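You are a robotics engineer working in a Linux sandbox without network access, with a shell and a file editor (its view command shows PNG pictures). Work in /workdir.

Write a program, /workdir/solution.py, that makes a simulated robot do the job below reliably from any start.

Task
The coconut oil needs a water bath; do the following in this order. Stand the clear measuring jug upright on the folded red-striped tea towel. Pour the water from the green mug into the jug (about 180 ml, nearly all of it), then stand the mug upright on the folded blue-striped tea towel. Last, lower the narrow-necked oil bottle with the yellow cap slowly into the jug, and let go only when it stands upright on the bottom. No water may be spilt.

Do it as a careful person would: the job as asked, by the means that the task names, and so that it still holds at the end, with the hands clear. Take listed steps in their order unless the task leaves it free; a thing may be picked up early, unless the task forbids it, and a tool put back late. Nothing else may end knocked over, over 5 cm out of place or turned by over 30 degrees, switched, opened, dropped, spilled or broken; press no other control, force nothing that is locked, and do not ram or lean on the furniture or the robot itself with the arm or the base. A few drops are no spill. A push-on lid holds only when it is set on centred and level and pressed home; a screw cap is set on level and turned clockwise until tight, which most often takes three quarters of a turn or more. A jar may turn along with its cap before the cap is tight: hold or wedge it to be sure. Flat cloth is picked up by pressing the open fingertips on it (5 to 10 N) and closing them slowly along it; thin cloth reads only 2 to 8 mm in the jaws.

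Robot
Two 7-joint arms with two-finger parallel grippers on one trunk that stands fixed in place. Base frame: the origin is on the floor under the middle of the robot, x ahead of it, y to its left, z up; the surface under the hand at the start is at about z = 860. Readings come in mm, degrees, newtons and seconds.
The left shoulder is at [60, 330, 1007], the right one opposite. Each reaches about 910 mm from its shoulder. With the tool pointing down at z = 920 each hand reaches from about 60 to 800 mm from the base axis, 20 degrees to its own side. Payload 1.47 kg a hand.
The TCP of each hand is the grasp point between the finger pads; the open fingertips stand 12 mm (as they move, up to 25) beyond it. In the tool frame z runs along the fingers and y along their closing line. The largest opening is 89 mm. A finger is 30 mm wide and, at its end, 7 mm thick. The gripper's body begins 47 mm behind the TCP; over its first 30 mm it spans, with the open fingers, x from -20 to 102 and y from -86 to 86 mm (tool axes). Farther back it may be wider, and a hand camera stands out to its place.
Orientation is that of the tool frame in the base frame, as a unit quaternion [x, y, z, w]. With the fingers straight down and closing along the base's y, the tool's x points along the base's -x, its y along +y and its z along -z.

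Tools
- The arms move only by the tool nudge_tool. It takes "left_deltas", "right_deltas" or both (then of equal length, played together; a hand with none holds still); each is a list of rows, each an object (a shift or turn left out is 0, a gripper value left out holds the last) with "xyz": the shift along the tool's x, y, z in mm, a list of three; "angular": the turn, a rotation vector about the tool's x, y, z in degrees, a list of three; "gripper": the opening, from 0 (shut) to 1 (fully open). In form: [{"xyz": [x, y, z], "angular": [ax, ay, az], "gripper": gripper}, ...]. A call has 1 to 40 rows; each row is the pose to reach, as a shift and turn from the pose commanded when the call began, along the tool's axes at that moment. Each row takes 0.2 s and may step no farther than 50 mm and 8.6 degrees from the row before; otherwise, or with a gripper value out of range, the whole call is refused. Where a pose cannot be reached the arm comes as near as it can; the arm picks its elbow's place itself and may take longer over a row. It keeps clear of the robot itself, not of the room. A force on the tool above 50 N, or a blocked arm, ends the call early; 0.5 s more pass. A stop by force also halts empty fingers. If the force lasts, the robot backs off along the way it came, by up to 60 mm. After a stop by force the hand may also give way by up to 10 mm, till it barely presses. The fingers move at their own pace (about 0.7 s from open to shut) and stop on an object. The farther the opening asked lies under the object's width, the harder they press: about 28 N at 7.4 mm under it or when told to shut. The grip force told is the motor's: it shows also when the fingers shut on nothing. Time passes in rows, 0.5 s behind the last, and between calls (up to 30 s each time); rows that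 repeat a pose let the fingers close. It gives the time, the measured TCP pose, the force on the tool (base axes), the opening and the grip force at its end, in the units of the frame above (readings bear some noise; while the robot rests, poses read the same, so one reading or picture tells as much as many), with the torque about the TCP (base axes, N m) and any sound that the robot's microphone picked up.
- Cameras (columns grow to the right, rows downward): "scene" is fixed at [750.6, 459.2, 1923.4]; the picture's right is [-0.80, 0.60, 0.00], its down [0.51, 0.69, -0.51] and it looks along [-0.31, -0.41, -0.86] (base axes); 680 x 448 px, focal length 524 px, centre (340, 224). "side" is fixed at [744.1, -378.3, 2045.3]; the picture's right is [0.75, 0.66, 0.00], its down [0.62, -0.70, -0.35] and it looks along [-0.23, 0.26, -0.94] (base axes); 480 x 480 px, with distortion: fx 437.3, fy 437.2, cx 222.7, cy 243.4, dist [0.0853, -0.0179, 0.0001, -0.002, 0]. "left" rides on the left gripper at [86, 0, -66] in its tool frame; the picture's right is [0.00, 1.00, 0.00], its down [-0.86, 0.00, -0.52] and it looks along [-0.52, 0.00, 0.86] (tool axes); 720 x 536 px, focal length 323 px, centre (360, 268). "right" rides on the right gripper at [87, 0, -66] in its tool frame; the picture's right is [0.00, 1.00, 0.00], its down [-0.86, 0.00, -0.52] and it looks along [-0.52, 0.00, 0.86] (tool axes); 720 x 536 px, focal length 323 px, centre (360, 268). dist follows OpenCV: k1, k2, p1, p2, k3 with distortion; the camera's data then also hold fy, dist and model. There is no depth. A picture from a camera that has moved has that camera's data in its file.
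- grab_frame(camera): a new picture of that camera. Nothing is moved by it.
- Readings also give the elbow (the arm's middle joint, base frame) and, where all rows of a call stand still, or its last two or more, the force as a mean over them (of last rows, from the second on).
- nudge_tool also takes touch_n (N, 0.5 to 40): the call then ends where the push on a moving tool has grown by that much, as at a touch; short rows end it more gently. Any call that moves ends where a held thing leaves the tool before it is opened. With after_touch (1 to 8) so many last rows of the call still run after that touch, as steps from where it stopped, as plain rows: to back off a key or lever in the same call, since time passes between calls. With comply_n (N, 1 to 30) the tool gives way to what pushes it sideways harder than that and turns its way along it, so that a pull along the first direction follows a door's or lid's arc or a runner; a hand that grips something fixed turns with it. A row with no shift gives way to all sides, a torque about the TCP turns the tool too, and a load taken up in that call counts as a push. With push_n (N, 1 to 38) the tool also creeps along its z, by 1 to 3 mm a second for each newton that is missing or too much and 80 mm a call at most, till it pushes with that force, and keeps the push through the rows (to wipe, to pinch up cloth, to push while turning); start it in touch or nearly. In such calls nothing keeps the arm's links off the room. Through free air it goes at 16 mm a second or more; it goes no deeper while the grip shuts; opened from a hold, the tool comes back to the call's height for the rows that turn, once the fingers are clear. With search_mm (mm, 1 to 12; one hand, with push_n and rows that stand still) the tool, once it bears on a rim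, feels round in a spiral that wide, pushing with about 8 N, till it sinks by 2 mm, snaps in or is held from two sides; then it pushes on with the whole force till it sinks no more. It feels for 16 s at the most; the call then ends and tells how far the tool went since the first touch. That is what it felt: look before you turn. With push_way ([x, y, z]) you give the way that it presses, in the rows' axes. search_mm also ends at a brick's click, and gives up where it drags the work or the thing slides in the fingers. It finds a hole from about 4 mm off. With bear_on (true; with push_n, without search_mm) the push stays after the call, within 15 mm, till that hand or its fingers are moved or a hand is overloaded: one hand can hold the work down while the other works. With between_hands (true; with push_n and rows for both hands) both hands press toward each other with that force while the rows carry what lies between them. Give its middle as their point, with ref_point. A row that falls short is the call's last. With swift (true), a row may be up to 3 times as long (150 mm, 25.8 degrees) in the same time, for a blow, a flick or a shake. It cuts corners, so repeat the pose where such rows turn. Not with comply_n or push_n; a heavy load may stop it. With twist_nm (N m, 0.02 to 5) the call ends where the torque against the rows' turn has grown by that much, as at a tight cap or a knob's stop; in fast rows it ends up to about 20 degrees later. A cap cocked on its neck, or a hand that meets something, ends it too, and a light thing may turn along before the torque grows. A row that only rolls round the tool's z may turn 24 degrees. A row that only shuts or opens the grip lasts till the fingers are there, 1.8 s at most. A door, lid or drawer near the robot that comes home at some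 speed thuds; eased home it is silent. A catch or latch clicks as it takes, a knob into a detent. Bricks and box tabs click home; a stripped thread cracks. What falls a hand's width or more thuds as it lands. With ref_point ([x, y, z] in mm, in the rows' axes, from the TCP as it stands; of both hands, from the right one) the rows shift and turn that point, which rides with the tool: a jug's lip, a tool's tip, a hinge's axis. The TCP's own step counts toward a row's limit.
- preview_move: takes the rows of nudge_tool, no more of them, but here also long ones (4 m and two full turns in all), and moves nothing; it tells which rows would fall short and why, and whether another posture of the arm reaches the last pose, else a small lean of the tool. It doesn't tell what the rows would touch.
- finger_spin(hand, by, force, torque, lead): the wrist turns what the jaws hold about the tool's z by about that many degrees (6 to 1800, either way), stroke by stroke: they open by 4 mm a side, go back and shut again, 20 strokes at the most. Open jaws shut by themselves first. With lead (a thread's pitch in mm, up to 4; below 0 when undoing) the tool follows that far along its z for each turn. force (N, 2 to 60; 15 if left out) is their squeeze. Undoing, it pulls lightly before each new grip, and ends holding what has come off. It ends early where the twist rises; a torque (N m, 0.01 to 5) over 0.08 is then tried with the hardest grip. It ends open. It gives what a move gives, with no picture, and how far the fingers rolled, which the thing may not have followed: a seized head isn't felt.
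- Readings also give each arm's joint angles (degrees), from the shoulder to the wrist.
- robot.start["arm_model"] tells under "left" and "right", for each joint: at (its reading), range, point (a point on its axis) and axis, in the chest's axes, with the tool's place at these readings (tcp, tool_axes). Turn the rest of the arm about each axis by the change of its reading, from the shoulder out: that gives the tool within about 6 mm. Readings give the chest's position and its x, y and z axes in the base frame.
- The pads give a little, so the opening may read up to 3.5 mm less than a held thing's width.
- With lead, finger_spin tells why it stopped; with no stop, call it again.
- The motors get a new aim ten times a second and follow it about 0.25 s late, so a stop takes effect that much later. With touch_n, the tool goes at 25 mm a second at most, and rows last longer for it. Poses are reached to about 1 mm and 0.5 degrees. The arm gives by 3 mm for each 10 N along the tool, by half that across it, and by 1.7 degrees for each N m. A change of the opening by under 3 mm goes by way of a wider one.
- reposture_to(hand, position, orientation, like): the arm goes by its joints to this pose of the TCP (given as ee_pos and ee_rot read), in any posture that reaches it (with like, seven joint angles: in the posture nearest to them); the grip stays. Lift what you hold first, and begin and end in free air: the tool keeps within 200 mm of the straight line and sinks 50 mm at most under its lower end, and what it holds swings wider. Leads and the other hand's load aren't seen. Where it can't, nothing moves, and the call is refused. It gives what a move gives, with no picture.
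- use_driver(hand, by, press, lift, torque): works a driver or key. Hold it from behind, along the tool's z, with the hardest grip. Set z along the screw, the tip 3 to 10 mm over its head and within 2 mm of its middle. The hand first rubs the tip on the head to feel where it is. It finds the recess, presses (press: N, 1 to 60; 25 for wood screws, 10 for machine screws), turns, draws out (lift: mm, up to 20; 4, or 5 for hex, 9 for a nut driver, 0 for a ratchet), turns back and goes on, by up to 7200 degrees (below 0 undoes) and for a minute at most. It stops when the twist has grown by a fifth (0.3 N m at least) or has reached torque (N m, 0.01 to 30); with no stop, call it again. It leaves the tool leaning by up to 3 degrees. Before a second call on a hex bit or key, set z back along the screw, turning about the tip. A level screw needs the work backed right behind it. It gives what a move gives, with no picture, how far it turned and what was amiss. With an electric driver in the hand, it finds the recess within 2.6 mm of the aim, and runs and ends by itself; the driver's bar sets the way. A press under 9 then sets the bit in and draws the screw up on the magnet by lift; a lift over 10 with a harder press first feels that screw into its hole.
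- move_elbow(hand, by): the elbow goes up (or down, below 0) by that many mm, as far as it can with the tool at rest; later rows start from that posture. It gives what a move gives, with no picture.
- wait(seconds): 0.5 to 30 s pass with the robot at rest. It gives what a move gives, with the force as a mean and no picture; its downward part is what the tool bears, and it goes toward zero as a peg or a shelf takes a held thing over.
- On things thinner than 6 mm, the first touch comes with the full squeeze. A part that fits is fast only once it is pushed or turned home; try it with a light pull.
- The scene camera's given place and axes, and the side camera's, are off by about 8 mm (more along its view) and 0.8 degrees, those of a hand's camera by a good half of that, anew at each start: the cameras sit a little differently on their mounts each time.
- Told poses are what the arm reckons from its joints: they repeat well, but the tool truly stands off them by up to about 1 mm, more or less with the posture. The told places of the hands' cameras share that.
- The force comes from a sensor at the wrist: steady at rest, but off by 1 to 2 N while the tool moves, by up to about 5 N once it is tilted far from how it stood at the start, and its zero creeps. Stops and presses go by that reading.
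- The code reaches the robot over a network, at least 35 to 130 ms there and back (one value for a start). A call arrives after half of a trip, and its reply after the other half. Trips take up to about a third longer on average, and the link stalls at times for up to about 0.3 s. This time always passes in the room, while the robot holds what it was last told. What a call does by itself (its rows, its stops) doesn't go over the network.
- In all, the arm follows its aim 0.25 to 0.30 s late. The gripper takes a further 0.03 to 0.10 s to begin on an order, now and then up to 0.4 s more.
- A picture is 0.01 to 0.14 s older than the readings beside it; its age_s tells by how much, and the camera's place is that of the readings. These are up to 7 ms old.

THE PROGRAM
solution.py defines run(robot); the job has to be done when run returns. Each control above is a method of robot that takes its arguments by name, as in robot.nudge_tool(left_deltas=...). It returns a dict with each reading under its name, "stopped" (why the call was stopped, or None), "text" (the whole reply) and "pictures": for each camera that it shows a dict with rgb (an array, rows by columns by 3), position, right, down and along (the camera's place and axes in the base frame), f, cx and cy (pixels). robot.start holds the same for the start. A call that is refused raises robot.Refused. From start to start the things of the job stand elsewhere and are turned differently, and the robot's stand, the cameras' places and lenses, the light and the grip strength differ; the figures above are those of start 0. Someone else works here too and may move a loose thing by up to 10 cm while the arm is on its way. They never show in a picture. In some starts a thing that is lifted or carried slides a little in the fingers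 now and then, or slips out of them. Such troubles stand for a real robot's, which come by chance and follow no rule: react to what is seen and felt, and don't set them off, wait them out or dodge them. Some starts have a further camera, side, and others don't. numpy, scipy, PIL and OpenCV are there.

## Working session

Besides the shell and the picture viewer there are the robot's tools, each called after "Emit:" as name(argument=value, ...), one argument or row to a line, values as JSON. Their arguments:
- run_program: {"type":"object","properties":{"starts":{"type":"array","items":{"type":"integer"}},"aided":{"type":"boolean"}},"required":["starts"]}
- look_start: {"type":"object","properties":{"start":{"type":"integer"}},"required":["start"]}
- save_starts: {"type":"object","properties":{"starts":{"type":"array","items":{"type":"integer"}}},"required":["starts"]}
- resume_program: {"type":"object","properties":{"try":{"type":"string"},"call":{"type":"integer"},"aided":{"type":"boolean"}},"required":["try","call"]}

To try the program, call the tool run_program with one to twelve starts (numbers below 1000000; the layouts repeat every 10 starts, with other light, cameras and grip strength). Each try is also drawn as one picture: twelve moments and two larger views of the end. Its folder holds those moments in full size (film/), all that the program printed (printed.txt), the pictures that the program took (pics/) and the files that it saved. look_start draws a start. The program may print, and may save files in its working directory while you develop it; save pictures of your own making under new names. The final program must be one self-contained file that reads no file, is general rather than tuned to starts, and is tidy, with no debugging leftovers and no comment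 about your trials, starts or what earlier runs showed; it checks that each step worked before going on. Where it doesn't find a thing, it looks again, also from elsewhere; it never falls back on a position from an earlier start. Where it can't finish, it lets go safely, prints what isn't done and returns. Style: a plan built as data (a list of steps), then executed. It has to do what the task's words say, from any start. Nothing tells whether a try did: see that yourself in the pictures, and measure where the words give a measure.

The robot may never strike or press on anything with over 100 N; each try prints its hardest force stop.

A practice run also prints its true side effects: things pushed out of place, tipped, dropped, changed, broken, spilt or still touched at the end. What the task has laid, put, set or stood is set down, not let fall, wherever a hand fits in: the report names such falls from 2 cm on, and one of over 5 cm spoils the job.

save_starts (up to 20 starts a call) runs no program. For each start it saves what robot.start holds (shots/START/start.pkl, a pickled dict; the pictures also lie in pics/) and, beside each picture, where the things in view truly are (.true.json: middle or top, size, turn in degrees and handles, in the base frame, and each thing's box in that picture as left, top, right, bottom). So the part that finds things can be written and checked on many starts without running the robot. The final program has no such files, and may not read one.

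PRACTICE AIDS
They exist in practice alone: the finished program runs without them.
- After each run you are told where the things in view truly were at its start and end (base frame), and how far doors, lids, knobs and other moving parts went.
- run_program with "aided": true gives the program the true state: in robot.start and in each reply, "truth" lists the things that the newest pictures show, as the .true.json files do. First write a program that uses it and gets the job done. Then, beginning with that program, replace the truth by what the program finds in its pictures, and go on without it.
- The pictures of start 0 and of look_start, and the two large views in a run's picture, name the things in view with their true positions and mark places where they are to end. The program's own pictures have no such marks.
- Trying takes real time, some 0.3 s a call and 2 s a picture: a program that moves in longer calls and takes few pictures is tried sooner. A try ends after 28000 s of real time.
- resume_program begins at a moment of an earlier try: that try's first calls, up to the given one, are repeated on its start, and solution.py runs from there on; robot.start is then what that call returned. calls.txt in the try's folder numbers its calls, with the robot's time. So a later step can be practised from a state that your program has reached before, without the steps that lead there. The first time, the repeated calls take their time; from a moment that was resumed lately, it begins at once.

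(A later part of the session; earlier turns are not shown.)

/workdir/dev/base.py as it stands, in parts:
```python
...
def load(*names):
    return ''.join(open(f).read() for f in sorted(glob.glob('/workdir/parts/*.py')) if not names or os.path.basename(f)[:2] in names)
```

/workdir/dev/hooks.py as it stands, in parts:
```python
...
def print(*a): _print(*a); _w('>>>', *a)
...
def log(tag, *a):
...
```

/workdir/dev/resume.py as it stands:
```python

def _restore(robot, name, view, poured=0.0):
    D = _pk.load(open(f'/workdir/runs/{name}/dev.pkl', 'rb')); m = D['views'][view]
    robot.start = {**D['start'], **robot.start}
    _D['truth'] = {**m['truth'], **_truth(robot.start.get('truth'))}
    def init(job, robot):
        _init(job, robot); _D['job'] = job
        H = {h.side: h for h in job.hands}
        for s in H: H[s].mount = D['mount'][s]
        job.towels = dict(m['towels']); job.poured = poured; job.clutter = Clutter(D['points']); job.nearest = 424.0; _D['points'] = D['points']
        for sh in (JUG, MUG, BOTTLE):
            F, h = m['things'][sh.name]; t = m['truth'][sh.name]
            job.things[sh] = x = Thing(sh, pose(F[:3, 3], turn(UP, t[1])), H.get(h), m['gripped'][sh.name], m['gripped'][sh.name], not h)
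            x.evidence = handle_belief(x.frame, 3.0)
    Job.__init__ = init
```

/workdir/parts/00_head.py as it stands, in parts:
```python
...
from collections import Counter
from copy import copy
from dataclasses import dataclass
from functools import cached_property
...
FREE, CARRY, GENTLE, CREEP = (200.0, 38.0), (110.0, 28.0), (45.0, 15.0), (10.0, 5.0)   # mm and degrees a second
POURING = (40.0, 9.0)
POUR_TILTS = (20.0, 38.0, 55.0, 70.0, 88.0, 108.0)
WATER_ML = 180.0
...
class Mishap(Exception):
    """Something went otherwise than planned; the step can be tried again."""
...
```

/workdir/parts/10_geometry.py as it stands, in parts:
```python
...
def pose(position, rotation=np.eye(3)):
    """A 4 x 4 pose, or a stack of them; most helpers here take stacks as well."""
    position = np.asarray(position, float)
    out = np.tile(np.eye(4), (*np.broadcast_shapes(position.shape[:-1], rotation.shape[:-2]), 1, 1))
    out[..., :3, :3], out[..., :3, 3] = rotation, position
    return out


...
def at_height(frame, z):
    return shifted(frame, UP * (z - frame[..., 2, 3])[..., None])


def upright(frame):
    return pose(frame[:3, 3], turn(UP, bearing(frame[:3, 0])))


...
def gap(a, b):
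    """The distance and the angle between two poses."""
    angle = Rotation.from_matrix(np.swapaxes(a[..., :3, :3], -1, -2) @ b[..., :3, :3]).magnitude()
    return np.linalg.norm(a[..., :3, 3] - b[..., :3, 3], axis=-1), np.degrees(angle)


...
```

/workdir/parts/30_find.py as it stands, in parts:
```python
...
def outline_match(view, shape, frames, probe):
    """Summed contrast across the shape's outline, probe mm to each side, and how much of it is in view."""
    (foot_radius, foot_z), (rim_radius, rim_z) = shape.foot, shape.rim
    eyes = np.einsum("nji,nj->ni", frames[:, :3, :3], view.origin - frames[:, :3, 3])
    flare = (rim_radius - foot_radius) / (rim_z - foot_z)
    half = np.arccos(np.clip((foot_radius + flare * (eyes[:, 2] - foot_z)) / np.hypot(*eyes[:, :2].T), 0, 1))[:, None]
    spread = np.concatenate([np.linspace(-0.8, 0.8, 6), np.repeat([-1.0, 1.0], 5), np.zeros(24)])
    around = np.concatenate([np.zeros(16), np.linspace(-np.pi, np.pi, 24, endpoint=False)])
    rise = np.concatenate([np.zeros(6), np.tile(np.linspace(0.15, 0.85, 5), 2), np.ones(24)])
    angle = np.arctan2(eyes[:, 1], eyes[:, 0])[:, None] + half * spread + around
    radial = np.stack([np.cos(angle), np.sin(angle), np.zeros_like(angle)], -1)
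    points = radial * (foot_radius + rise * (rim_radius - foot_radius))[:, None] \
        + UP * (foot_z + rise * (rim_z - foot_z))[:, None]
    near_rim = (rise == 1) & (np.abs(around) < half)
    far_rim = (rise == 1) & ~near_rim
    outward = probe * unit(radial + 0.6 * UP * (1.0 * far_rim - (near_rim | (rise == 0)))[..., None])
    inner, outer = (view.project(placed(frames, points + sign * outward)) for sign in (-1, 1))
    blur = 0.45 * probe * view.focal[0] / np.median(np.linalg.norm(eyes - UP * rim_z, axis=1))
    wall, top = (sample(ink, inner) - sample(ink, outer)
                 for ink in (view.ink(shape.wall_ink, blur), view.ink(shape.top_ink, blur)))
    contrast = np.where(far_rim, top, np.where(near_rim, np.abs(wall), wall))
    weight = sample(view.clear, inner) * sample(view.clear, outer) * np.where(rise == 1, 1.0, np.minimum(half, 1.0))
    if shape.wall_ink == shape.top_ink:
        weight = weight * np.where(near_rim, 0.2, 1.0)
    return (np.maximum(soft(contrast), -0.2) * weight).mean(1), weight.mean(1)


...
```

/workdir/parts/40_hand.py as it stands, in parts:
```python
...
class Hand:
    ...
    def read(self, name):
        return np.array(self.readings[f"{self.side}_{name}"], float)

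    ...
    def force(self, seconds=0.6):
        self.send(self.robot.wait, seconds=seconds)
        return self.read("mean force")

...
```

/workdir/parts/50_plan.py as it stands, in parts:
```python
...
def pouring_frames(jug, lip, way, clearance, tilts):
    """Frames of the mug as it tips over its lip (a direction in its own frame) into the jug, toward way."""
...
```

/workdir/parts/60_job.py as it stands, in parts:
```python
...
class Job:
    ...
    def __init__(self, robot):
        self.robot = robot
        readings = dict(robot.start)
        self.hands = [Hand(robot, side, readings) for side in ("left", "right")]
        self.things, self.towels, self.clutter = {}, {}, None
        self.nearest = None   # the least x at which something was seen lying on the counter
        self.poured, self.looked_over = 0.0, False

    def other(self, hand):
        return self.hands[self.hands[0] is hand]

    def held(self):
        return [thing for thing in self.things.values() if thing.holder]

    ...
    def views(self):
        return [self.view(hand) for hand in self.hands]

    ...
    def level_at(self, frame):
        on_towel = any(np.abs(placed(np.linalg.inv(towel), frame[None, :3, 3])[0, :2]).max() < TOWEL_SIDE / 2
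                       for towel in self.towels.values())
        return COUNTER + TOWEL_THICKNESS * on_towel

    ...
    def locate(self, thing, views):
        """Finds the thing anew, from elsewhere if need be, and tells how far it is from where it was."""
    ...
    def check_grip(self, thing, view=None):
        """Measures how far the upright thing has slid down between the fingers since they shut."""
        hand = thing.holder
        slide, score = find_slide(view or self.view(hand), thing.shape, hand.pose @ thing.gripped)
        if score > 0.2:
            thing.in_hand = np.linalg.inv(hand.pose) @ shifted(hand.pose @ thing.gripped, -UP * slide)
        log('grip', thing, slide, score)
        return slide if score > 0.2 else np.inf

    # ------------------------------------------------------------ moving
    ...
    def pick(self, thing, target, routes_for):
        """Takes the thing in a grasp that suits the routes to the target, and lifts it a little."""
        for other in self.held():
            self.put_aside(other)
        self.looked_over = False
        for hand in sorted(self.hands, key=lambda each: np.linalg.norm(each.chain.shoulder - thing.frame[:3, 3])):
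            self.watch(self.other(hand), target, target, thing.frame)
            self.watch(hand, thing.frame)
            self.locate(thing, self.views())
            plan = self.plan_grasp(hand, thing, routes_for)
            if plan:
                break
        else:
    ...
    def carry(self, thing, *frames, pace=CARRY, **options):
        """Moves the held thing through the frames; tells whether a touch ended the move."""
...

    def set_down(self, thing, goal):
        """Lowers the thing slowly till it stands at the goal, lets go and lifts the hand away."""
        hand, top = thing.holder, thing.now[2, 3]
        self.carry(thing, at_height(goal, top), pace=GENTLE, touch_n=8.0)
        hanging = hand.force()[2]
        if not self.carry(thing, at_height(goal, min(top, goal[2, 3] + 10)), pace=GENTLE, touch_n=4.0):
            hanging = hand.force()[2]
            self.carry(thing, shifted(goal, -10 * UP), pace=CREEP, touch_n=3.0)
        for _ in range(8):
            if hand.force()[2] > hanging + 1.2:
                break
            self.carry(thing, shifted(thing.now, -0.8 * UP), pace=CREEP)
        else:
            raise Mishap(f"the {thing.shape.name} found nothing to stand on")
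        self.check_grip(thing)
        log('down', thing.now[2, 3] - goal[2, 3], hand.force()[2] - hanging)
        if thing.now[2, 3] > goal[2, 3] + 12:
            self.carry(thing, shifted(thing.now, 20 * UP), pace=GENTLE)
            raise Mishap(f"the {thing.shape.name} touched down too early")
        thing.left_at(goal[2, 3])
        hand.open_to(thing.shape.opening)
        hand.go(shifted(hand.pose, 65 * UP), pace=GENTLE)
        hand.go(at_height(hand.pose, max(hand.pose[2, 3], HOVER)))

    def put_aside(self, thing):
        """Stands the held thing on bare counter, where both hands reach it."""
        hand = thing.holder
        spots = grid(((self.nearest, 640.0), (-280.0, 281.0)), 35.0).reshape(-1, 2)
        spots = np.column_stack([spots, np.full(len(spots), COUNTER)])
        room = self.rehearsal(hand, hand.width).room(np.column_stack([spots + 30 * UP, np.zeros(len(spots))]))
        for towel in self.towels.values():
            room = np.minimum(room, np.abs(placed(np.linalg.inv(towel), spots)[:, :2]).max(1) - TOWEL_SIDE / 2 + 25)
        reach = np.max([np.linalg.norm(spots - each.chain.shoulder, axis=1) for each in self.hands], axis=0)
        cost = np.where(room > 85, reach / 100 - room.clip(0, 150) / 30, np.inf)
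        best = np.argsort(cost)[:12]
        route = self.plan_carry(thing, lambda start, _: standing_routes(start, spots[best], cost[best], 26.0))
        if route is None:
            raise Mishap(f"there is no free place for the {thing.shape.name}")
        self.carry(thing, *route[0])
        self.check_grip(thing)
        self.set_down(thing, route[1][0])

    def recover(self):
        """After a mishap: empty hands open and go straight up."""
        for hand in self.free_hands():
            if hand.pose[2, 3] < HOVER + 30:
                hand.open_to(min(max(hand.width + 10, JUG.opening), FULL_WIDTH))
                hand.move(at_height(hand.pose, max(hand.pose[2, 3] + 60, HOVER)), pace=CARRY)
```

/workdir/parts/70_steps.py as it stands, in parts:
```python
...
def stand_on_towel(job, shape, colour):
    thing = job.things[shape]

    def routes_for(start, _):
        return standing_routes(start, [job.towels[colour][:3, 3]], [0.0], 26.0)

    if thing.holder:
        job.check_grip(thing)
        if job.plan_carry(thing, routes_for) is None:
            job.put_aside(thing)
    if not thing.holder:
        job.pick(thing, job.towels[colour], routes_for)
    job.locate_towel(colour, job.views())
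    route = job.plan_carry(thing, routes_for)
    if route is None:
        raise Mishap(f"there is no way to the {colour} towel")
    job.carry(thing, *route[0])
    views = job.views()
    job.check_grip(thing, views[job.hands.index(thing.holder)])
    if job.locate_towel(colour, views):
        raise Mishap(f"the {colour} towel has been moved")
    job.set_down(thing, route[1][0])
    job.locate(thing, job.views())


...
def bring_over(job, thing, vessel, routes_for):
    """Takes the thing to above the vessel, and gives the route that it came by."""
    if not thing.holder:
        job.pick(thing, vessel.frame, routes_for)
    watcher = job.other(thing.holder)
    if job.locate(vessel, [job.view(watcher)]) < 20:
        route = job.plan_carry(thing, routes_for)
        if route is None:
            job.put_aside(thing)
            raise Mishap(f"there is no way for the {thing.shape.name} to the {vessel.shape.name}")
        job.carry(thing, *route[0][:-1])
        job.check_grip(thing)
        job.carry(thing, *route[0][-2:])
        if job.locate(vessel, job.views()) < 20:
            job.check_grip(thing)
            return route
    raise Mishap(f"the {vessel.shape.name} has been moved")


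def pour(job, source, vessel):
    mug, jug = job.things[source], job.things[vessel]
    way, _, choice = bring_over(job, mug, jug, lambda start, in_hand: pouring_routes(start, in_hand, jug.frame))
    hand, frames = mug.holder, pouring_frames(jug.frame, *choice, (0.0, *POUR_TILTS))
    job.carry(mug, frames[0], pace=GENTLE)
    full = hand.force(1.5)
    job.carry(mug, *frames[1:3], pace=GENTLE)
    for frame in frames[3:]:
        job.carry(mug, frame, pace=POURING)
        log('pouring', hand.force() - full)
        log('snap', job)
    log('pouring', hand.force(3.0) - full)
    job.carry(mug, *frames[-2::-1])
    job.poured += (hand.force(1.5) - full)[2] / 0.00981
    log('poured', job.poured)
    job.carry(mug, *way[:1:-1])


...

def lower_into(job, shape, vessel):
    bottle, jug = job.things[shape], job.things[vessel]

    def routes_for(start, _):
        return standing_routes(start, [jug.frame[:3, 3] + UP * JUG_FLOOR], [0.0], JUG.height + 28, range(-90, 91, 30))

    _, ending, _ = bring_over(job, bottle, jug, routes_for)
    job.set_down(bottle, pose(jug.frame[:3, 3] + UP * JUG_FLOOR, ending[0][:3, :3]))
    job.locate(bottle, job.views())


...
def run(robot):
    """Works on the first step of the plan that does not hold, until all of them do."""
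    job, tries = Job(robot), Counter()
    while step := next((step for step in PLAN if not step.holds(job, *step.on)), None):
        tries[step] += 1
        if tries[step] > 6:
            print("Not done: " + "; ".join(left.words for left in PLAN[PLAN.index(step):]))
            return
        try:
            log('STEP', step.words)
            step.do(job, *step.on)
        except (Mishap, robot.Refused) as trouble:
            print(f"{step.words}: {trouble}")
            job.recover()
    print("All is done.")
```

View /workdir/viz/a.png

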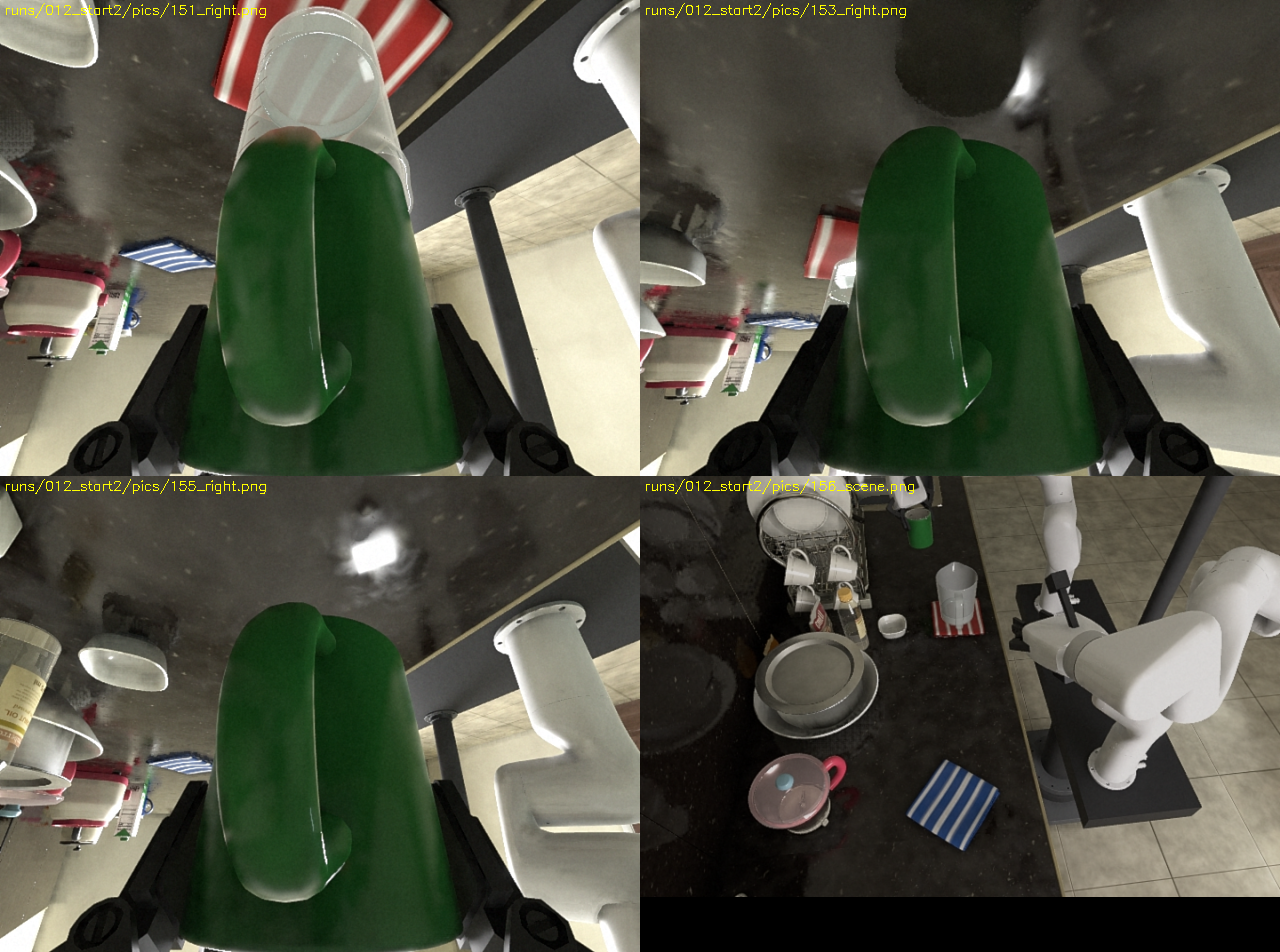

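```bash
cd /workdir && python3 - <<'EOF'
def sub(f, a, b):
    s = open(f).read(); assert s.count(a) >= 1, (f, a); open(f, 'w').write(s.replace(a, b, 1))
def cut(f, a, b, new):
    s = open(f).read(); i = s.index(a); j = s.index(b, i) if b else len(s); open(f, 'w').write(s[:i] + new + s[j:])
H,F,J,S=['/workdir/parts/'+n for n in ('00_head.py','30_find.py','60_job.py','70_steps.py')]
sub(H, "POURING = (40.0, 9.0)", "POURING = (150.0, 32.0)   # brisk and without a pause: a trickle would run down the mug's wall")
sub(H, "from copy import copy\n", "from contextlib import suppress\nfrom copy import copy\n")
sub(F, "    if shape.wall_ink == shape.top_ink:\n", "    weight = weight * ~(far_rim & (eyes[:, 2:] < rim_z))\n    if shape.wall_ink == shape.top_ink:\n")
sub(J, "        return slide if score > 0.2 else np.inf\n", "        return gap(thing.gripped, thing.in_hand)[0]\n")
sub(J, "self.poured, self.looked_over = 0.0, False", "self.pours, self.looked_over = [], False")
sub(J, "            self.put_aside(other)\n", "            self.put_aside(other, other.holder)\n")
sub(J, '''    def put_aside(self, thing):
        """Stands the held thing on bare counter, where both hands reach it."""''', '''    def put_aside(self, thing, *hands):
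        """Stands the held thing on bare counter, where the hands reach it."""''')
sub(J, "(-280.0, 281.0)", "(-490.0, 491.0)")
sub(J, "for each in self.hands], axis=0)", "for each in hands], axis=0)")
sub(J, "    def set_down(self, thing, goal):", "    def set_down(self, thing, goal, leeway=12.0):")
sub(J, "goal[2, 3] + 12:", "goal[2, 3] + leeway:")
open(J,'a').write('''
    def let_go(self):
        """Stands whatever is held on the counter, or else on what is below it, and lifts the hands."""
        for thing in self.held():
            with suppress(Mishap, self.robot.Refused):
                self.put_aside(thing, thing.holder)
        for thing in self.held():
            with suppress(Mishap, self.robot.Refused):
                self.set_down(thing, upright(at_height(thing.now, self.level_at(thing.now))), leeway=np.inf)
        self.recover()
''')
sub(S, "            job.put_aside(thing)\n    if not", "            job.put_aside(thing, *job.hands)\n    if not")
sub(S, "            job.put_aside(thing)\n            raise", "            job.put_aside(thing, *job.hands)\n            raise")
sub(S, '''        if job.locate(vessel, job.views()) < 20:
            job.check_grip(thing)
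            return route''', '''        if job.locate(vessel, job.views()) < 20:
            return route''')
cut(S, "    hand, frames = mug.holder", "def lower_into", '''    if job.check_grip(mug) > 12:
        job.put_aside(mug, mug.holder)
        raise Mishap("the mug has slid too far in the fingers to be tipped")
    hand, frames = mug.holder, pouring_frames(jug.frame, *choice, (0.0, *POUR_TILTS))
    job.carry(mug, frames[0], pace=GENTLE)
    full = hand.force(2.0)
    job.carry(mug, *frames[1:3])
    job.carry(mug, *frames[3:], pace=POURING)
    log('pouring', hand.force(2.5) - full)
    job.carry(mug, *frames[-2::-1])
    job.pours.append((hand.force(2.0) - full)[2] / 0.00981)
    log('poured', job.pours)
    job.carry(mug, *way[:1:-1])


def has_poured(job, source, vessel):
    """Going by the mug's loss of weight, nearly all has left it, or tipping it once more brought nothing."""
    total = sum(job.pours)
    return total > 0.8 * WATER_ML or (total > 0.5 * WATER_ML and job.pours[-1] < 0.15 * WATER_ML)


''')
sub(S, "    job.set_down(bottle, pose(", "    job.check_grip(bottle)\n    job.set_down(bottle, pose(")
sub(S, '''            print("Not done: "''', '''            job.let_go()
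            print("Not done: "''')
sub('/workdir/dev/resume.py', "job.poured = poured", "job.pours = [poured] * (poured > 0)")
EOF
./build.sh
```

```text
1380 solution.py
```

Emit:
run_program(
  starts=[0,1,3,4,5,6],
  aided=true,
)

```text
start 0: the program ran to its end; ended at 411 s after 243 calls; force stops 0; side effects: none; picture: runs/013_start0/film.png
truly, at the start (base frame, mm): measuring jug middle [462.0, 93.0, 932.0], turned 162.0 degrees; folded tea towel middle [390.0, -186.0, 868.0], turned -29.0 degrees; mug middle [536.0, -550.0, 907.0], turned -74.0 degrees; folded tea towel middle [513.0, 342.0, 868.0], turned 121.0 degrees; oil bottle middle [730.0, -147.0, 960.0], turned -86.0 degrees; jug top [476.0, 89.0, 864.0], turned 162.0 degrees
truly, at the end (base frame, mm): measuring jug middle [377.0, -181.0, 949.0], turned 162.0 degrees; folded tea towel middle [389.0, -186.0, 868.0], turned -28.0 degrees; mug middle [536.0, -550.0, 907.0], turned -74.0 degrees; folded tea towel middle [513.0, 342.0, 868.0], turned 121.0 degrees; oil bottle middle [730.0, -147.0, 960.0], turned -86.0 degrees; jug top [391.0, -186.0, 881.0], turned 162.0 degrees; lunch plate middle [830.0, -431.0, 1176.0], turned -59.0 degrees; steel plate middle [827.0, -401.0, 1191.0], turned -62.0 degrees; glass plate middle [826.0, -385.0, 1190.0], turned -51.0 degrees; side plate middle [836.0, -506.0, 1153.0], turned -42.0 degrees; side plate middle [835.0, -485.0, 1148.0], turned 4.0 degrees; side plate middle [833.0, -460.0, 1149.0], turned 4.0 degrees; side plate middle [838.0, -527.0, 1148.0], turned -58.0 degrees; dinner plate middle [825.0, -363.0, 1195.0], turned -44.0 degrees; side plate middle [839.0, -544.0, 1148.0], turned -64.0 degrees; side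 plate middle [840.0, -562.0, 1146.0], turned -73.0 degrees
truly, parts that move: beater turns from 0 (shut) to 360 (open) degrees: -0 at the start, -0 to -0 on the way, -0 at the end
pour the mug's water into the jug: the right hand did not arrive: out of reach
pour the mug's water into the jug: the right hand did not arrive: out of reach
pour the mug's water into the jug: the right hand did not arrive: out of reach
pour the mug's water into the jug: the right hand did not arrive: out of reach
pour the mug's water into the jug: the right hand did not arrive: out of reach
pour the mug's water into the jug: the right hand did not arrive: out of reach
Not done: pour the mug's water into the jug; stand the mug on the blue towel; lower the bottle into the jug; take the hands clear and look it all over
real 717 cpu 41

start 1: the program ran to its end; ended at 433 s after 258 calls; force stops 0; side effects: none; picture: runs/013_start1/film.png
truly, at the start (base frame, mm): measuring jug middle [591.0, 88.0, 932.0], turned -91.0 degrees; folded tea towel middle [460.0, -182.0, 868.0], turned 94.0 degrees; mug middle [408.0, -505.0, 907.0], turned 140.0 degrees; folded tea towel middle [549.0, 308.0, 868.0], turned 151.0 degrees; oil bottle middle [659.0, -60.0, 960.0], turned -13.0 degrees; jug top [591.0, 103.0, 864.0], turned -91.0 degrees; oil bottle cap middle [659.0, -60.0, 1055.0], turned -13.0 degrees
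truly, at the end (base frame, mm): measuring jug middle [457.0, -195.0, 949.0], turned -92.0 degrees; folded tea towel middle [460.0, -183.0, 868.0], turned 94.0 degrees; mug middle [533.0, 299.0, 924.0], turned 172.0 degrees; folded tea towel middle [549.0, 308.0, 868.0], turned 151.0 degrees; oil bottle middle [458.0, -180.0, 981.0], turned -13.0 degrees; jug top [458.0, -181.0, 881.0], turned -92.0 degrees; oil bottle cap middle [458.0, -180.0, 1076.0], turned -13.0 degrees
truly, parts that move: beater turns from 0 (shut) to 360 (open) degrees: -0 at the start, -0 to -0 on the way, -0 at the end; grinder speed dial turns from 0 (shut) to 120 (open) degrees: 0 at the start, 0 to 0 on the way, 0 at the end
All is done.
real 974 cpu 26

start 3: the program ran to its end; ended at 402 s after 238 calls; force stops 0; side effects: none; picture: runs/013_start3/film.png
truly, at the start (base frame, mm): measuring jug middle [456.0, 135.0, 932.0], turned 166.0 degrees; folded tea towel middle [445.0, -191.0, 868.0], turned -20.0 degrees; mug middle [399.0, -518.0, 907.0], turned -115.0 degrees; folded tea towel middle [493.0, 360.0, 868.0], turned -13.0 degrees; oil bottle middle [730.0, -97.0, 960.0], turned -86.0 degrees; jug top [470.0, 132.0, 864.0], turned 166.0 degrees
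truly, at the end (base frame, mm): measuring jug middle [432.0, -186.0, 949.0], turned 167.0 degrees; folded tea towel middle [445.0, -192.0, 868.0], turned -20.0 degrees; mug middle [512.0, 358.0, 924.0], turned -15.0 degrees; folded tea towel middle [493.0, 360.0, 868.0], turned -13.0 degrees; oil bottle middle [443.0, -189.0, 981.0], turned -116.0 degrees; jug top [446.0, -189.0, 881.0], turned 167.0 degrees; oil bottle cap middle [443.0, -189.0, 1076.0], turned -116.0 degrees
truly, parts that move: beater turns from 0 (shut) to 360 (open) degrees: -0 at the start, -0 to -0 on the way, -0 at the end; drive coupler turns from 0 (shut) to 360 (open) degrees: 0 at the start, 0 to 0 on the way, 0 at the end
All is done.
real 933 cpu 26

start 4: the program ran to its end; ended at 354 s after 232 calls; force stops 0; side effects: none; picture: runs/013_start4/film.png
truly, at the start (base frame, mm): measuring jug middle [455.0, 134.0, 932.0], turned -166.0 degrees; folded tea towel middle [381.0, -67.0, 868.0], turned 77.0 degrees; mug middle [369.0, -459.0, 907.0], turned -133.0 degrees; folded tea towel middle [480.0, 357.0, 868.0], turned 144.0 degrees; oil bottle middle [564.0, -25.0, 960.0], turned -40.0 degrees; jug top [469.0, 138.0, 864.0], turned -166.0 degrees; oil bottle cap middle [564.0, -25.0, 1055.0], turned -40.0 degrees; tea cup middle [737.0, -212.0, 1068.0], turned -176.0 degrees; small dip bowl middle [625.0, -136.0, 879.0], turned -84.0 degrees
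truly, at the end (base frame, mm): measuring jug middle [366.0, -66.0, 949.0], turned -165.0 degrees; folded tea towel middle [380.0, -64.0, 868.0], turned 78.0 degrees; mug middle [381.0, -317.0, 907.0], turned -60.0 degrees; folded tea towel middle [480.0, 357.0, 868.0], turned 144.0 degrees; oil bottle middle [564.0, -25.0, 960.0], turned -40.0 degrees; jug top [380.0, -62.0, 881.0], turned -165.0 degrees; oil bottle cap middle [564.0, -25.0, 1055.0], turned -40.0 degrees; tea cup middle [737.0, -212.0, 1068.0], turned -176.0 degrees; juice glass middle [758.0, -312.0, 977.0], turned -86.0 degrees; small dip bowl middle [625.0, -136.0, 879.0], turned -84.0 degrees; glass mug middle [762.0, -428.0, 985.0], turned -98.0 degrees; tea cup middle [748.0, -199.0, 968.0], turned -176.0 degrees; dinner plate middle [824.0, -292.0, 1195.0], turned -38.0 degrees; dinner plate middle [825.0, -313.0, 1195.0], turned -44.0 degrees; glass plate middle [826.0, -335.0, 1190.0], turned -51.0 degrees; steel plate middle [827.0, -351.0, 1191.0], turned -62.0 degrees
truly, parts that move: beater turns from 0 (shut) to 360 (open) degrees: -0 at the start, -0 to -0 on the way, -0 at the end
stand the mug on the blue towel: the mug touched down too early
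stand the mug on the blue towel: the mug touched down too early
stand the mug on the blue towel: the mug touched down too early
stand the mug on the blue towel: the mug touched down too early
stand the mug on the blue towel: the mug touched down too early
stand the mug on the blue towel: the mug touched down too early
Not done: stand the mug on the blue towel; lower the bottle into the jug; take the hands clear and look it all over
real 834 cpu 26

start 5: the program ran to its end; ended at 588 s after 334 calls; force stops 0; side effects: none; picture: runs/013_start5/film.png
truly, at the start (base frame, mm): measuring jug middle [385.0, 155.0, 932.0], turned 119.0 degrees; folded tea towel middle [433.0, -137.0, 868.0], turned 93.0 degrees; mug middle [533.0, -583.0, 907.0], turned -47.0 degrees; folded tea towel middle [439.0, 421.0, 868.0], turned 95.0 degrees; oil bottle middle [730.0, -97.0, 960.0], turned -86.0 degrees; jug top [392.0, 142.0, 864.0], turned 119.0 degrees; oil bottle cap middle [730.0, -97.0, 1055.0], turned -86.0 degrees; tea cup middle [737.0, -212.0, 1068.0], turned -176.0 degrees; small dip bowl middle [625.0, -136.0, 879.0], turned -84.0 degrees
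truly, at the end (base frame, mm): measuring jug middle [426.0, -121.0, 949.0], turned 119.0 degrees; folded tea towel middle [432.0, -137.0, 868.0], turned 93.0 degrees; mug middle [397.0, 144.0, 907.0], turned -19.0 degrees; folded tea towel middle [439.0, 421.0, 868.0], turned 95.0 degrees; oil bottle middle [730.0, -97.0, 960.0], turned -86.0 degrees; jug top [433.0, -134.0, 881.0], turned 119.0 degrees
pour the mug's water into the jug: the right hand did not arrive: out of reach
stand the mug on the blue towel: the left hand did not arrive: out of reach
stand the mug on the blue towel: the left hand did not arrive: out of reach
stand the mug on the blue towel: the left hand did not arrive: out of reach
stand the mug on the blue towel: the left hand did not arrive: out of reach
stand the mug on the blue towel: the left hand did not arrive: out of reach
stand the mug on the blue towel: the left hand did not arrive: out of reach
Not done: stand the mug on the blue towel; lower the bottle into the jug; take the hands clear and look it all over
real 1271 cpu 36

start 6: the program ran to its end; ended at 366 s after 234 calls; force stops 0; side effects: none; picture: runs/013_start6/film.png
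truly, at the start (base frame, mm): measuring jug middle [483.0, 80.0, 932.0], turned 160.0 degrees; folded tea towel middle [429.0, -170.0, 868.0], turned 23.0 degrees; mug middle [388.0, -476.0, 907.0], turned 55.0 degrees; folded tea towel middle [499.0, 366.0, 868.0], turned -93.0 degrees; oil bottle middle [730.0, -97.0, 960.0], turned -86.0 degrees; jug top [497.0, 75.0, 864.0], turned 160.0 degrees; tea cup middle [737.0, -212.0, 1068.0], turned -176.0 degrees
truly, at the end (base frame, mm): measuring jug middle [416.0, -162.0, 949.0], turned 161.0 degrees; folded tea towel middle [429.0, -171.0, 868.0], turned 23.0 degrees; mug middle [393.0, 136.0, 907.0], turned -15.0 degrees; folded tea towel middle [499.0, 366.0, 868.0], turned -93.0 degrees; oil bottle middle [730.0, -97.0, 960.0], turned -86.0 degrees; jug top [430.0, -167.0, 881.0], turned 161.0 degrees; oil bottle cap middle [730.0, -97.0, 1055.0], turned -86.0 degrees
stand the mug on the blue towel: the left hand did not arrive: out of reach
stand the mug on the blue towel: the blue towel is not seen
stand the mug on the blue towel: the blue towel is not seen
stand the mug on the blue towel: the blue towel is not seen
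stand the mug on the blue towel: the blue towel is not seen
stand the mug on the blue towel: the blue towel is not seen
Not done: stand the mug on the blue towel; lower the bottle into the jug; take the hands clear and look it all over
real 836 cpu 27
```

```bash
cd /workdir; cat > show.sh <<'EOF'
#!/bin/bash
# show.sh run from-pattern count
grep -v "scores\|touch$" runs/$1/log.txt | sed 's/np.float64//; s/ \+/ /g; s/foot //; s/true-est/te/; s/carried False/c/; s/carried True/cT/; s/\. / /g; s/\.\]/]/g' | grep -m1 -A$3 -- "$2" | cut -c1-140
EOF
chmod +x show.sh; ./show.sh 013_start0 "STEP pour" 12; sed -n '88,102p' runs/013_start0/calls.txt | tr '\n' ';'; echo; echo ==4; ./show.sh 013_start4 "STEP pour" 46
```

```text
[136s #83 v28] STEP pour the mug's water into the jug 
[152s #91 v30] spot mug [ 530.1 -531.5 860 ] yaw 0 0.70 ERR [-0.7 0.3 0 ]
[152s #91 v30] handle mug [ 530.1 -531.5 860 ] yaw -74 ERR [-0.7 0.3 0 ] yaw 0
[152s #91 v30] grasp right mug 16 7.86 [ 530.1 -531.5 932.3] az 106 pitch 55 ((180.0), 80, 22.0) 
[162s #96 v31] spot mug [ 529.6 -530 860 ] yaw 0 0.56 ERR [-1.2 1.8 0 ]
[162s #96 v31] handle mug [ 529.6 -530 860 ] yaw -74 ERR [-1.2 1.8 0 ] yaw 0
[167s #99 v32] spot mug [ 529.3 -530.9 860 ] yaw 0 0.42 ERR [-1.5 0.8 0 ]
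[187s #114 v36] spot mug [ 529.7 -531.8 860 ] yaw 0 0.69 ERR [-1.1 -0 0 ]
[187s #114 v36] handle mug [ 529.7 -531.8 860 ] yaw -74 ERR [-1.1 -0 0 ] yaw 0
 NOTE #115 right hand out of reach, approached as far as the arm can row 25 (row 25: the arm is stretched; short by 8.0 mm and 3.0 degrees)
>>> pour the mug's water into the jug: the right hand did not arrive: out of reach
[194s #115 v36] STEP pour the mug's water into the jug 
[199s #119 v38] spot mug [ 529.7 -531 860 ] yaw 0 0.69 ERR [-1.1 0.7 0 ]
88 151.3 s reposture_to;89 152.5 s wait;90 152.6 s grab_frame;91 152.7 s grab_frame;92 156.3 s nudge_tool;93 160.2 s nudge_tool;94 161.2 s reposture_to;95 162.4 s wait;96 162.5 s grab_frame;97 164.3 s nudge_tool;98 166.7 s nudge_tool;99 166.8 s grab_frame;100 168.9 s nudge_tool;101 169.0 s grab_frame;102 171.1 s nudge_tool;
==4
[151s #93 v28] STEP pour the mug's water into the jug 
[166s #101 v30] spot mug [ 380.6 -445.9 860 ] yaw 0 0.66 ERR [-1.4 -0.8 0 ]
[166s #101 v30] handle mug [ 380.6 -445.9 860 ] yaw -134 ERR [-1.4 -0.8 0 ] yaw -1
[166s #101 v30] grasp right mug 16 8.30 [ 380.6 -445.9 932.3] az 46 pitch 55 ((180.0), 120, 22.0) 
[176s #104 v31] spot mug [ 379.8 -445.6 860 ] yaw 0 0.78 ERR [-2.2 -0.5 0 ]
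[176s #104 v31] handle mug [ 379.8 -445.6 860 ] yaw -134 ERR [-2.2 -0.5 0 ] yaw -1
[180s #107 v32] spot mug [ 379.9 -445.8 860 ] yaw 0 0.74 ERR [-2.1 -0.7 0 ]
[180s #107 v32] handle mug [ 379.9 -445.8 860 ] yaw -134 ERR [-2.1 -0.7 0 ] yaw -1
[187s #110 v32] closed 77.50 28.0 [ 0.7 -0.7 1.4] [0.2 0 0.1] 
[188s #111 v32] c 77.50 mug [ 380 -446 885] tilt 0 | te [ 1.5 1.3 -1.6] tilt 0 
[190s #112 v32] weight [-0 0.1 5 ] [ 0.2 -0 0.1] 
[190s #113 v33] grip mug [ 380 -446 883] tilt 0 | te [1.4 1.3 0.5] tilt 0 2.00 0.62 
[190s #114 v34] spot jug [380.8 -66.6 877 ] yaw 0 0.73 ERR [-0.8 -1.2 0 ]
[190s #114 v34] handle jug [380.8 -66.6 877 ] yaw -167 ERR [-0.8 -1.2 0 ] yaw -1
[190s #114 v34] carry 7.71 ((180.0), 120, 22.0) 903.00 
[196s #115 v34] c 77.50 mug [ 396 -278 1048] tilt 0 | te [-0.8 2.1 1.1] tilt 0 
[196s #116 v35] grip mug [ 396 -278 1048] tilt 0 | te [-0.8 2 1.1] tilt 0 2.00 0.45 
[199s #117 v35] c 77.50 mug [ 410 -118 1048] tilt 0 | te [ -4.7 6.3 -12.6] tilt 8 
[199s #119 v37] spot jug [381.2 -66.6 877 ] yaw 0 0.61 ERR [-0.4 -1.3 0 ]
[199s #119 v37] handle jug [381.2 -66.6 877 ] yaw -167 ERR [-0.4 -1.3 0 ] yaw -1
[199s #120 v38] grip mug [ 410 -118 1050] tilt 0 | te [ -4.7 6.3 -14.6] tilt 8 0.00 0.34 
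[201s #121 v38] c 77.50 mug [ 411 -118 1042] tilt 0 | te [ -3.8 7 -14 ] tilt 8 
[206s #123 v38] c 77.50 mug [ 436 -162 1039] tilt 38 | te [ 0.5 -2.1 -16.4] tilt 30 
[209s #124 v38] c 77.50 mug [ 431 -153 1110] tilt 108 | te [ 7.9 -15.2 -5.1] tilt 98 
[212s #125 v38] pouring [ 1.4 -3.9 0.7] 
 TRUTH #126 red [381 -68 859] -> [380 -64 859] yaw 77.0 -> 78.0 tilt 0
[218s #126 v38] c 77.50 mug [ 411 -119 1042] tilt 0 | te [ -5.7 8.6 -14.5] tilt 10 
[220s #127 v38] poured [(179.40876656472986)] 
[225s #128 v38] c 77.50 mug [ 395 -277 902] tilt 0 | te [ -5.8 8.7 -15.4] tilt 11 
[225s #128 v38] STEP stand the mug on the blue towel 
[225s #129 v39] grip mug [ 395 -277 902] tilt 0 | te [ -5.8 8.7 -15.4] tilt 11 -5.00 0.19 
[225s #129 v39] carry inf (0, -135) 903.00 
[225s #129 v39] carry 3.12 (8, 0) 903.00 
[227s #130 v39] c 77.50 mug [ 380 -280 903] tilt 0 | te [ -4.5 8.8 -14.9] tilt 10 
[227s #131 v40] grip mug [ 380 -280 903] tilt 0 | te [ -4.5 8.8 -14.9] tilt 10 18.00 0.17 
[228s #132 v40] c 77.50 mug [ 380 -280 903] tilt 0 | te [ -4.7 8.6 -14.9] tilt 10 
[233s #135 v40] cT 77.50 mug [ 380 -280 876] tilt 0 | te [ -5.7 10 -14.7] tilt 8 
[236s #137 v40] c 77.50 mug [ 380 -280 876] tilt 0 | te [ -5.7 10 -14.5] tilt 8 
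[237s #139 v41] grip mug [ 380 -280 876] tilt 0 | te [ -5.7 10 -14.5] tilt 8 17.00 0.15 
[238s #140 v41] down 15.94 2.29 
[240s #141 v41] c 77.50 mug [ 380 -280 895] tilt 0 | te [ -5.8 10.2 -14.5] tilt 8 
>>> stand the mug on the blue towel: the mug touched down too early
[240s #141 v41] STEP stand the mug on the blue towel 
[240s #142 v42] grip mug [ 380 -280 895] tilt 0 | te [ -5.8 10.2 -14.5] tilt 8 -3.00 0.14 
[240s #142 v42] carry inf (0, -135) 903.00 
[240s #142 v42] carry 3.12 (8, 0) 903.00 
[242s #143 v42] c 77.50 mug [ 380 -280 903] tilt 0 | te [ -6.3 10.5 -14.7] tilt 8 
```

```bash
cd /workdir && echo ==5; ./show.sh 013_start5 "STEP pour" 200 | grep -v "^.[0-9]*s #[0-9]* v[0-9]*. \(c \|handle jug\|spot jug\)" | head -42; echo ==6; ./show.sh 013_start6 "STEP stand the mug" 200 | grep -v "^.[0-9]*s #[0-9]* v[0-9]*. \(c \|handle jug\|spot jug\)" | head -32
```

```text
==5
[142s #85 v28] STEP pour the mug's water into the jug 
[158s #93 v30] spot mug [ 521.2 -570.3 860 ] yaw 0 0.71 ERR [ 1.2 -1.2 0 ]
[158s #93 v30] handle mug [ 521.2 -570.3 860 ] yaw -48 ERR [ 1.2 -1.2 0 ] yaw -1
[158s #93 v30] grasp right mug 16 10.78 [ 521.2 -570.3 927.9] az 117 pitch 65 ((165.00000000000003), 140, 38.0) 
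[167s #98 v31] spot mug [ 520.6 -569.8 860 ] yaw 0 0.53 ERR [ 0.6 -0.7 0 ]
[167s #98 v31] handle mug [ 520.6 -569.8 860 ] yaw -48 ERR [ 0.6 -0.7 0 ] yaw -1
[170s #100 v32] spot mug [ 520.5 -569.4 860 ] yaw 0 0.40 ERR [ 0.5 -0.3 0 ]
[189s #113 v36] spot mug [ 521 -570.6 860 ] yaw 0 0.70 ERR [ 1 -1.5 0 ]
[189s #113 v36] handle mug [ 521 -570.6 860 ] yaw -48 ERR [ 1 -1.5 0 ] yaw -1
 NOTE #114 right hand out of reach, approached as far as the arm can row 24 (row 24: the arm is stretched; short by 9.0 mm and 3.0 degrees)
>>> pour the mug's water into the jug: the right hand did not arrive: out of reach
[194s #114 v36] STEP pour the mug's water into the jug 
[199s #118 v38] spot mug [ 520.6 -570.3 860 ] yaw 0 0.70 ERR [ 0.6 -1.2 0 ]
[199s #118 v38] handle mug [ 520.6 -570.3 860 ] yaw -48 ERR [ 0.6 -1.2 0 ] yaw -1
[199s #118 v38] grasp right mug 16 10.76 [ 520.6 -570.3 927.9] az 117 pitch 65 ((165.00000000000003), 140, 38.0) 
[209s #123 v39] spot mug [ 520.4 -569.6 860 ] yaw 0 0.54 ERR [ 0.4 -0.5 0 ]
[209s #123 v39] handle mug [ 520.4 -569.6 860 ] yaw -48 ERR [ 0.4 -0.5 0 ] yaw -1
[212s #125 v40] spot mug [ 520.8 -569.5 860 ] yaw 0 0.46 ERR [ 0.8 -0.4 0 ]
[212s #125 v40] handle mug [ 520.8 -569.5 860 ] yaw -48 ERR [ 0.8 -0.4 0 ] yaw -1
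[220s #129 v40] closed 78.80 27.6 [-0.3 -0.5 0.2] [ 0.1 -0.1 -0 ] 
[223s #131 v40] weight [-0.2 -0.2 4.9] [ 0.1 0 -0 ] 
[223s #132 v41] grip mug [ 520 -569 883] tilt 0 | te [-0.1 0.3 1.2] tilt 0 1.00 0.34 
[223s #133 v42] carry 10.28 ((165.00000000000003), 140, 38.0) 903.00 
[229s #135 v43] grip mug [ 496 -335 1047] tilt 0 | te [ 1 1 -0.8] tilt 1 2.00 0.39 
[232s #139 v46] grip mug [ 479 -176 1048] tilt 0 | te [ 0.9 1.6 -0.4] tilt 1 2.00 0.56 
[246s #144 v46] pouring [0.7 0.4 2 ] 
[254s #146 v46] poured [(164.11824668705404)] 
[258s #147 v46] STEP stand the mug on the blue towel 
[258s #148 v47] grip mug [ 495 -334 902] tilt 0 | te [-6.2 6 -2.8] tilt 10 8.00 0.09 
[258s #148 v47] carry inf (0, -135) 903.00 
[258s #148 v47] carry 11.10 (0, 0) 1047.00 
[266s #150 v48] grip mug [ 392 140 1047] tilt 0 | te [-4.9 6.2 -2.6] tilt 10 9.00 0.09 
[282s #156 v48] cT 78.40 mug [392 140 864] tilt 0 | te [-5.1 6.5 -2.5] tilt 10 
[286s #160 v49] grip mug [392 141 864] tilt 0 | te [-5.3 6.4 -2.5] tilt 10 8.00 0.10 
[287s #161 v49] down 3.85 2.47 
 TRUTH #162 mug [385.9 144.9 851 ] -> [379 150.2 860 ] yaw -18.0 -> -19.0 tilt 0
[306s #172 v51] spot mug [379.9 148.1 860 ] yaw 0 0.66 ERR [ 0.8 -2.1 0 ]
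[306s #172 v51] handle mug [379.9 148.1 860 ] yaw -20 ERR [ 0.8 -2.1 0 ] yaw -1
[306s #172 v51] grasp left mug 16 1.33 [379.9 148.1 932.3] az 160 pitch 55 (0, 0) 
[316s #177 v52] spot mug [379.3 150.3 860 ] yaw 0 0.70 ERR [0.2 0.1 0 ]
[316s #177 v52] handle mug [379.3 150.3 860 ] yaw -20 ERR [0.2 0.1 0 ] yaw -1
[320s #180 v53] spot mug [379.6 150.1 860 ] yaw 0 0.26 ERR [ 0.5 -0.1 0 ]
==6
[209s #118 v38] STEP stand the mug on the blue towel 
[209s #119 v39] grip mug [ 412 -372 902] tilt 0 | te [-2.2 2.8 -1.1] tilt 3 0.00 0.20 
[209s #119 v39] carry inf (0, -135) 903.00 
[209s #119 v39] carry 10.58 (1, 45) 1047.00 
[216s #121 v40] grip mug [ 376 69 1050] tilt 0 | te [-3.4 0.6 -3.4] tilt 2 -3.00 0.20 
[231s #127 v40] cT 77.10 mug [377 70 865] tilt 0 | te [-3.8 0.5 -4 ] tilt 2 
[235s #131 v41] grip mug [377 70 865] tilt 0 | te [-4.4 0 -4.2] tilt 2 0.00 0.16 
[236s #132 v41] down 4.74 2.46 
[254s #143 v43] spot mug [371.4 69.8 860 ] yaw 0 0.58 ERR [ 0.6 -1.4 0 ]
[254s #143 v43] handle mug [371.4 69.8 860 ] yaw -15 ERR [ 0.6 -1.4 0 ] yaw 1
[254s #143 v43] grasp left mug 16 1.35 [371.4 69.8 932.3] az 165 pitch 55 (0, 0) 
[263s #148 v44] spot mug [371.7 70.7 860 ] yaw 0 0.71 ERR [ 0.9 -0.5 0 ]
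[263s #148 v44] handle mug [371.7 70.7 860 ] yaw -15 ERR [ 0.9 -0.5 0 ] yaw 1
[265s #150 v45] spot mug [372.7 70.3 860 ] yaw 0 0.32 ERR [ 2 -0.9 0 ]
[280s #161 v49] spot mug [371.8 70 860 ] yaw 0 0.61 ERR [ 1 -1.2 0 ]
[280s #161 v49] handle mug [371.8 70 860 ] yaw -15 ERR [ 1 -1.2 0 ] yaw 1
 NOTE #163 left hand out of reach, approached as far as the arm can row 13 (row 13: the arm is stretched; short by 8.0 mm and 3.0 degrees)
>>> stand the mug on the blue towel: the left hand did not arrive: out of reach
[288s #163 v49] STEP stand the mug on the blue towel 
[294s #167 v51] spot mug [371.4 69.7 860 ] yaw 0 0.60 ERR [ 0.6 -1.5 0 ]
[294s #167 v51] handle mug [371.4 69.7 860 ] yaw -15 ERR [ 0.6 -1.5 0 ] yaw 1
[294s #167 v51] grasp left mug 16 1.35 [371.4 69.7 932.3] az 165 pitch 55 (0, 0) 
[303s #172 v52] spot mug [371.4 70.9 860 ] yaw 0 0.70 ERR [ 0.6 -0.3 0 ]
[303s #172 v52] handle mug [371.4 70.9 860 ] yaw -15 ERR [ 0.6 -0.3 0 ] yaw 1
[307s #175 v53] spot mug [373.1 70 860 ] yaw 0 0.44 ERR [ 2.3 -1.2 0 ]
[307s #175 v53] handle mug [373.1 70 860 ] yaw -15 ERR [ 2.3 -1.2 0 ] yaw 1
[315s #179 v53] closed 77.10 27.6 [-0.1 1 -0.1] [-0.1 0.1 0.1] 
[318s #181 v53] weight [0 0.1 3.1] [-0 0 0] 
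[318s #182 v54] grip mug [374 70 884] tilt 0 | te [-2.8 1 -0 ] tilt 0 0.00 0.34 
[318s #184 v56] towel blue [482 340 877] yaw 78 0.11 ERR [-17 -26 18]
[322s #188 v58] towel blue [495 347 877] yaw 0 0.20 ERR [ -4 -19 18]
>>> stand the mug on the blue towel: the blue towel is not seen
```

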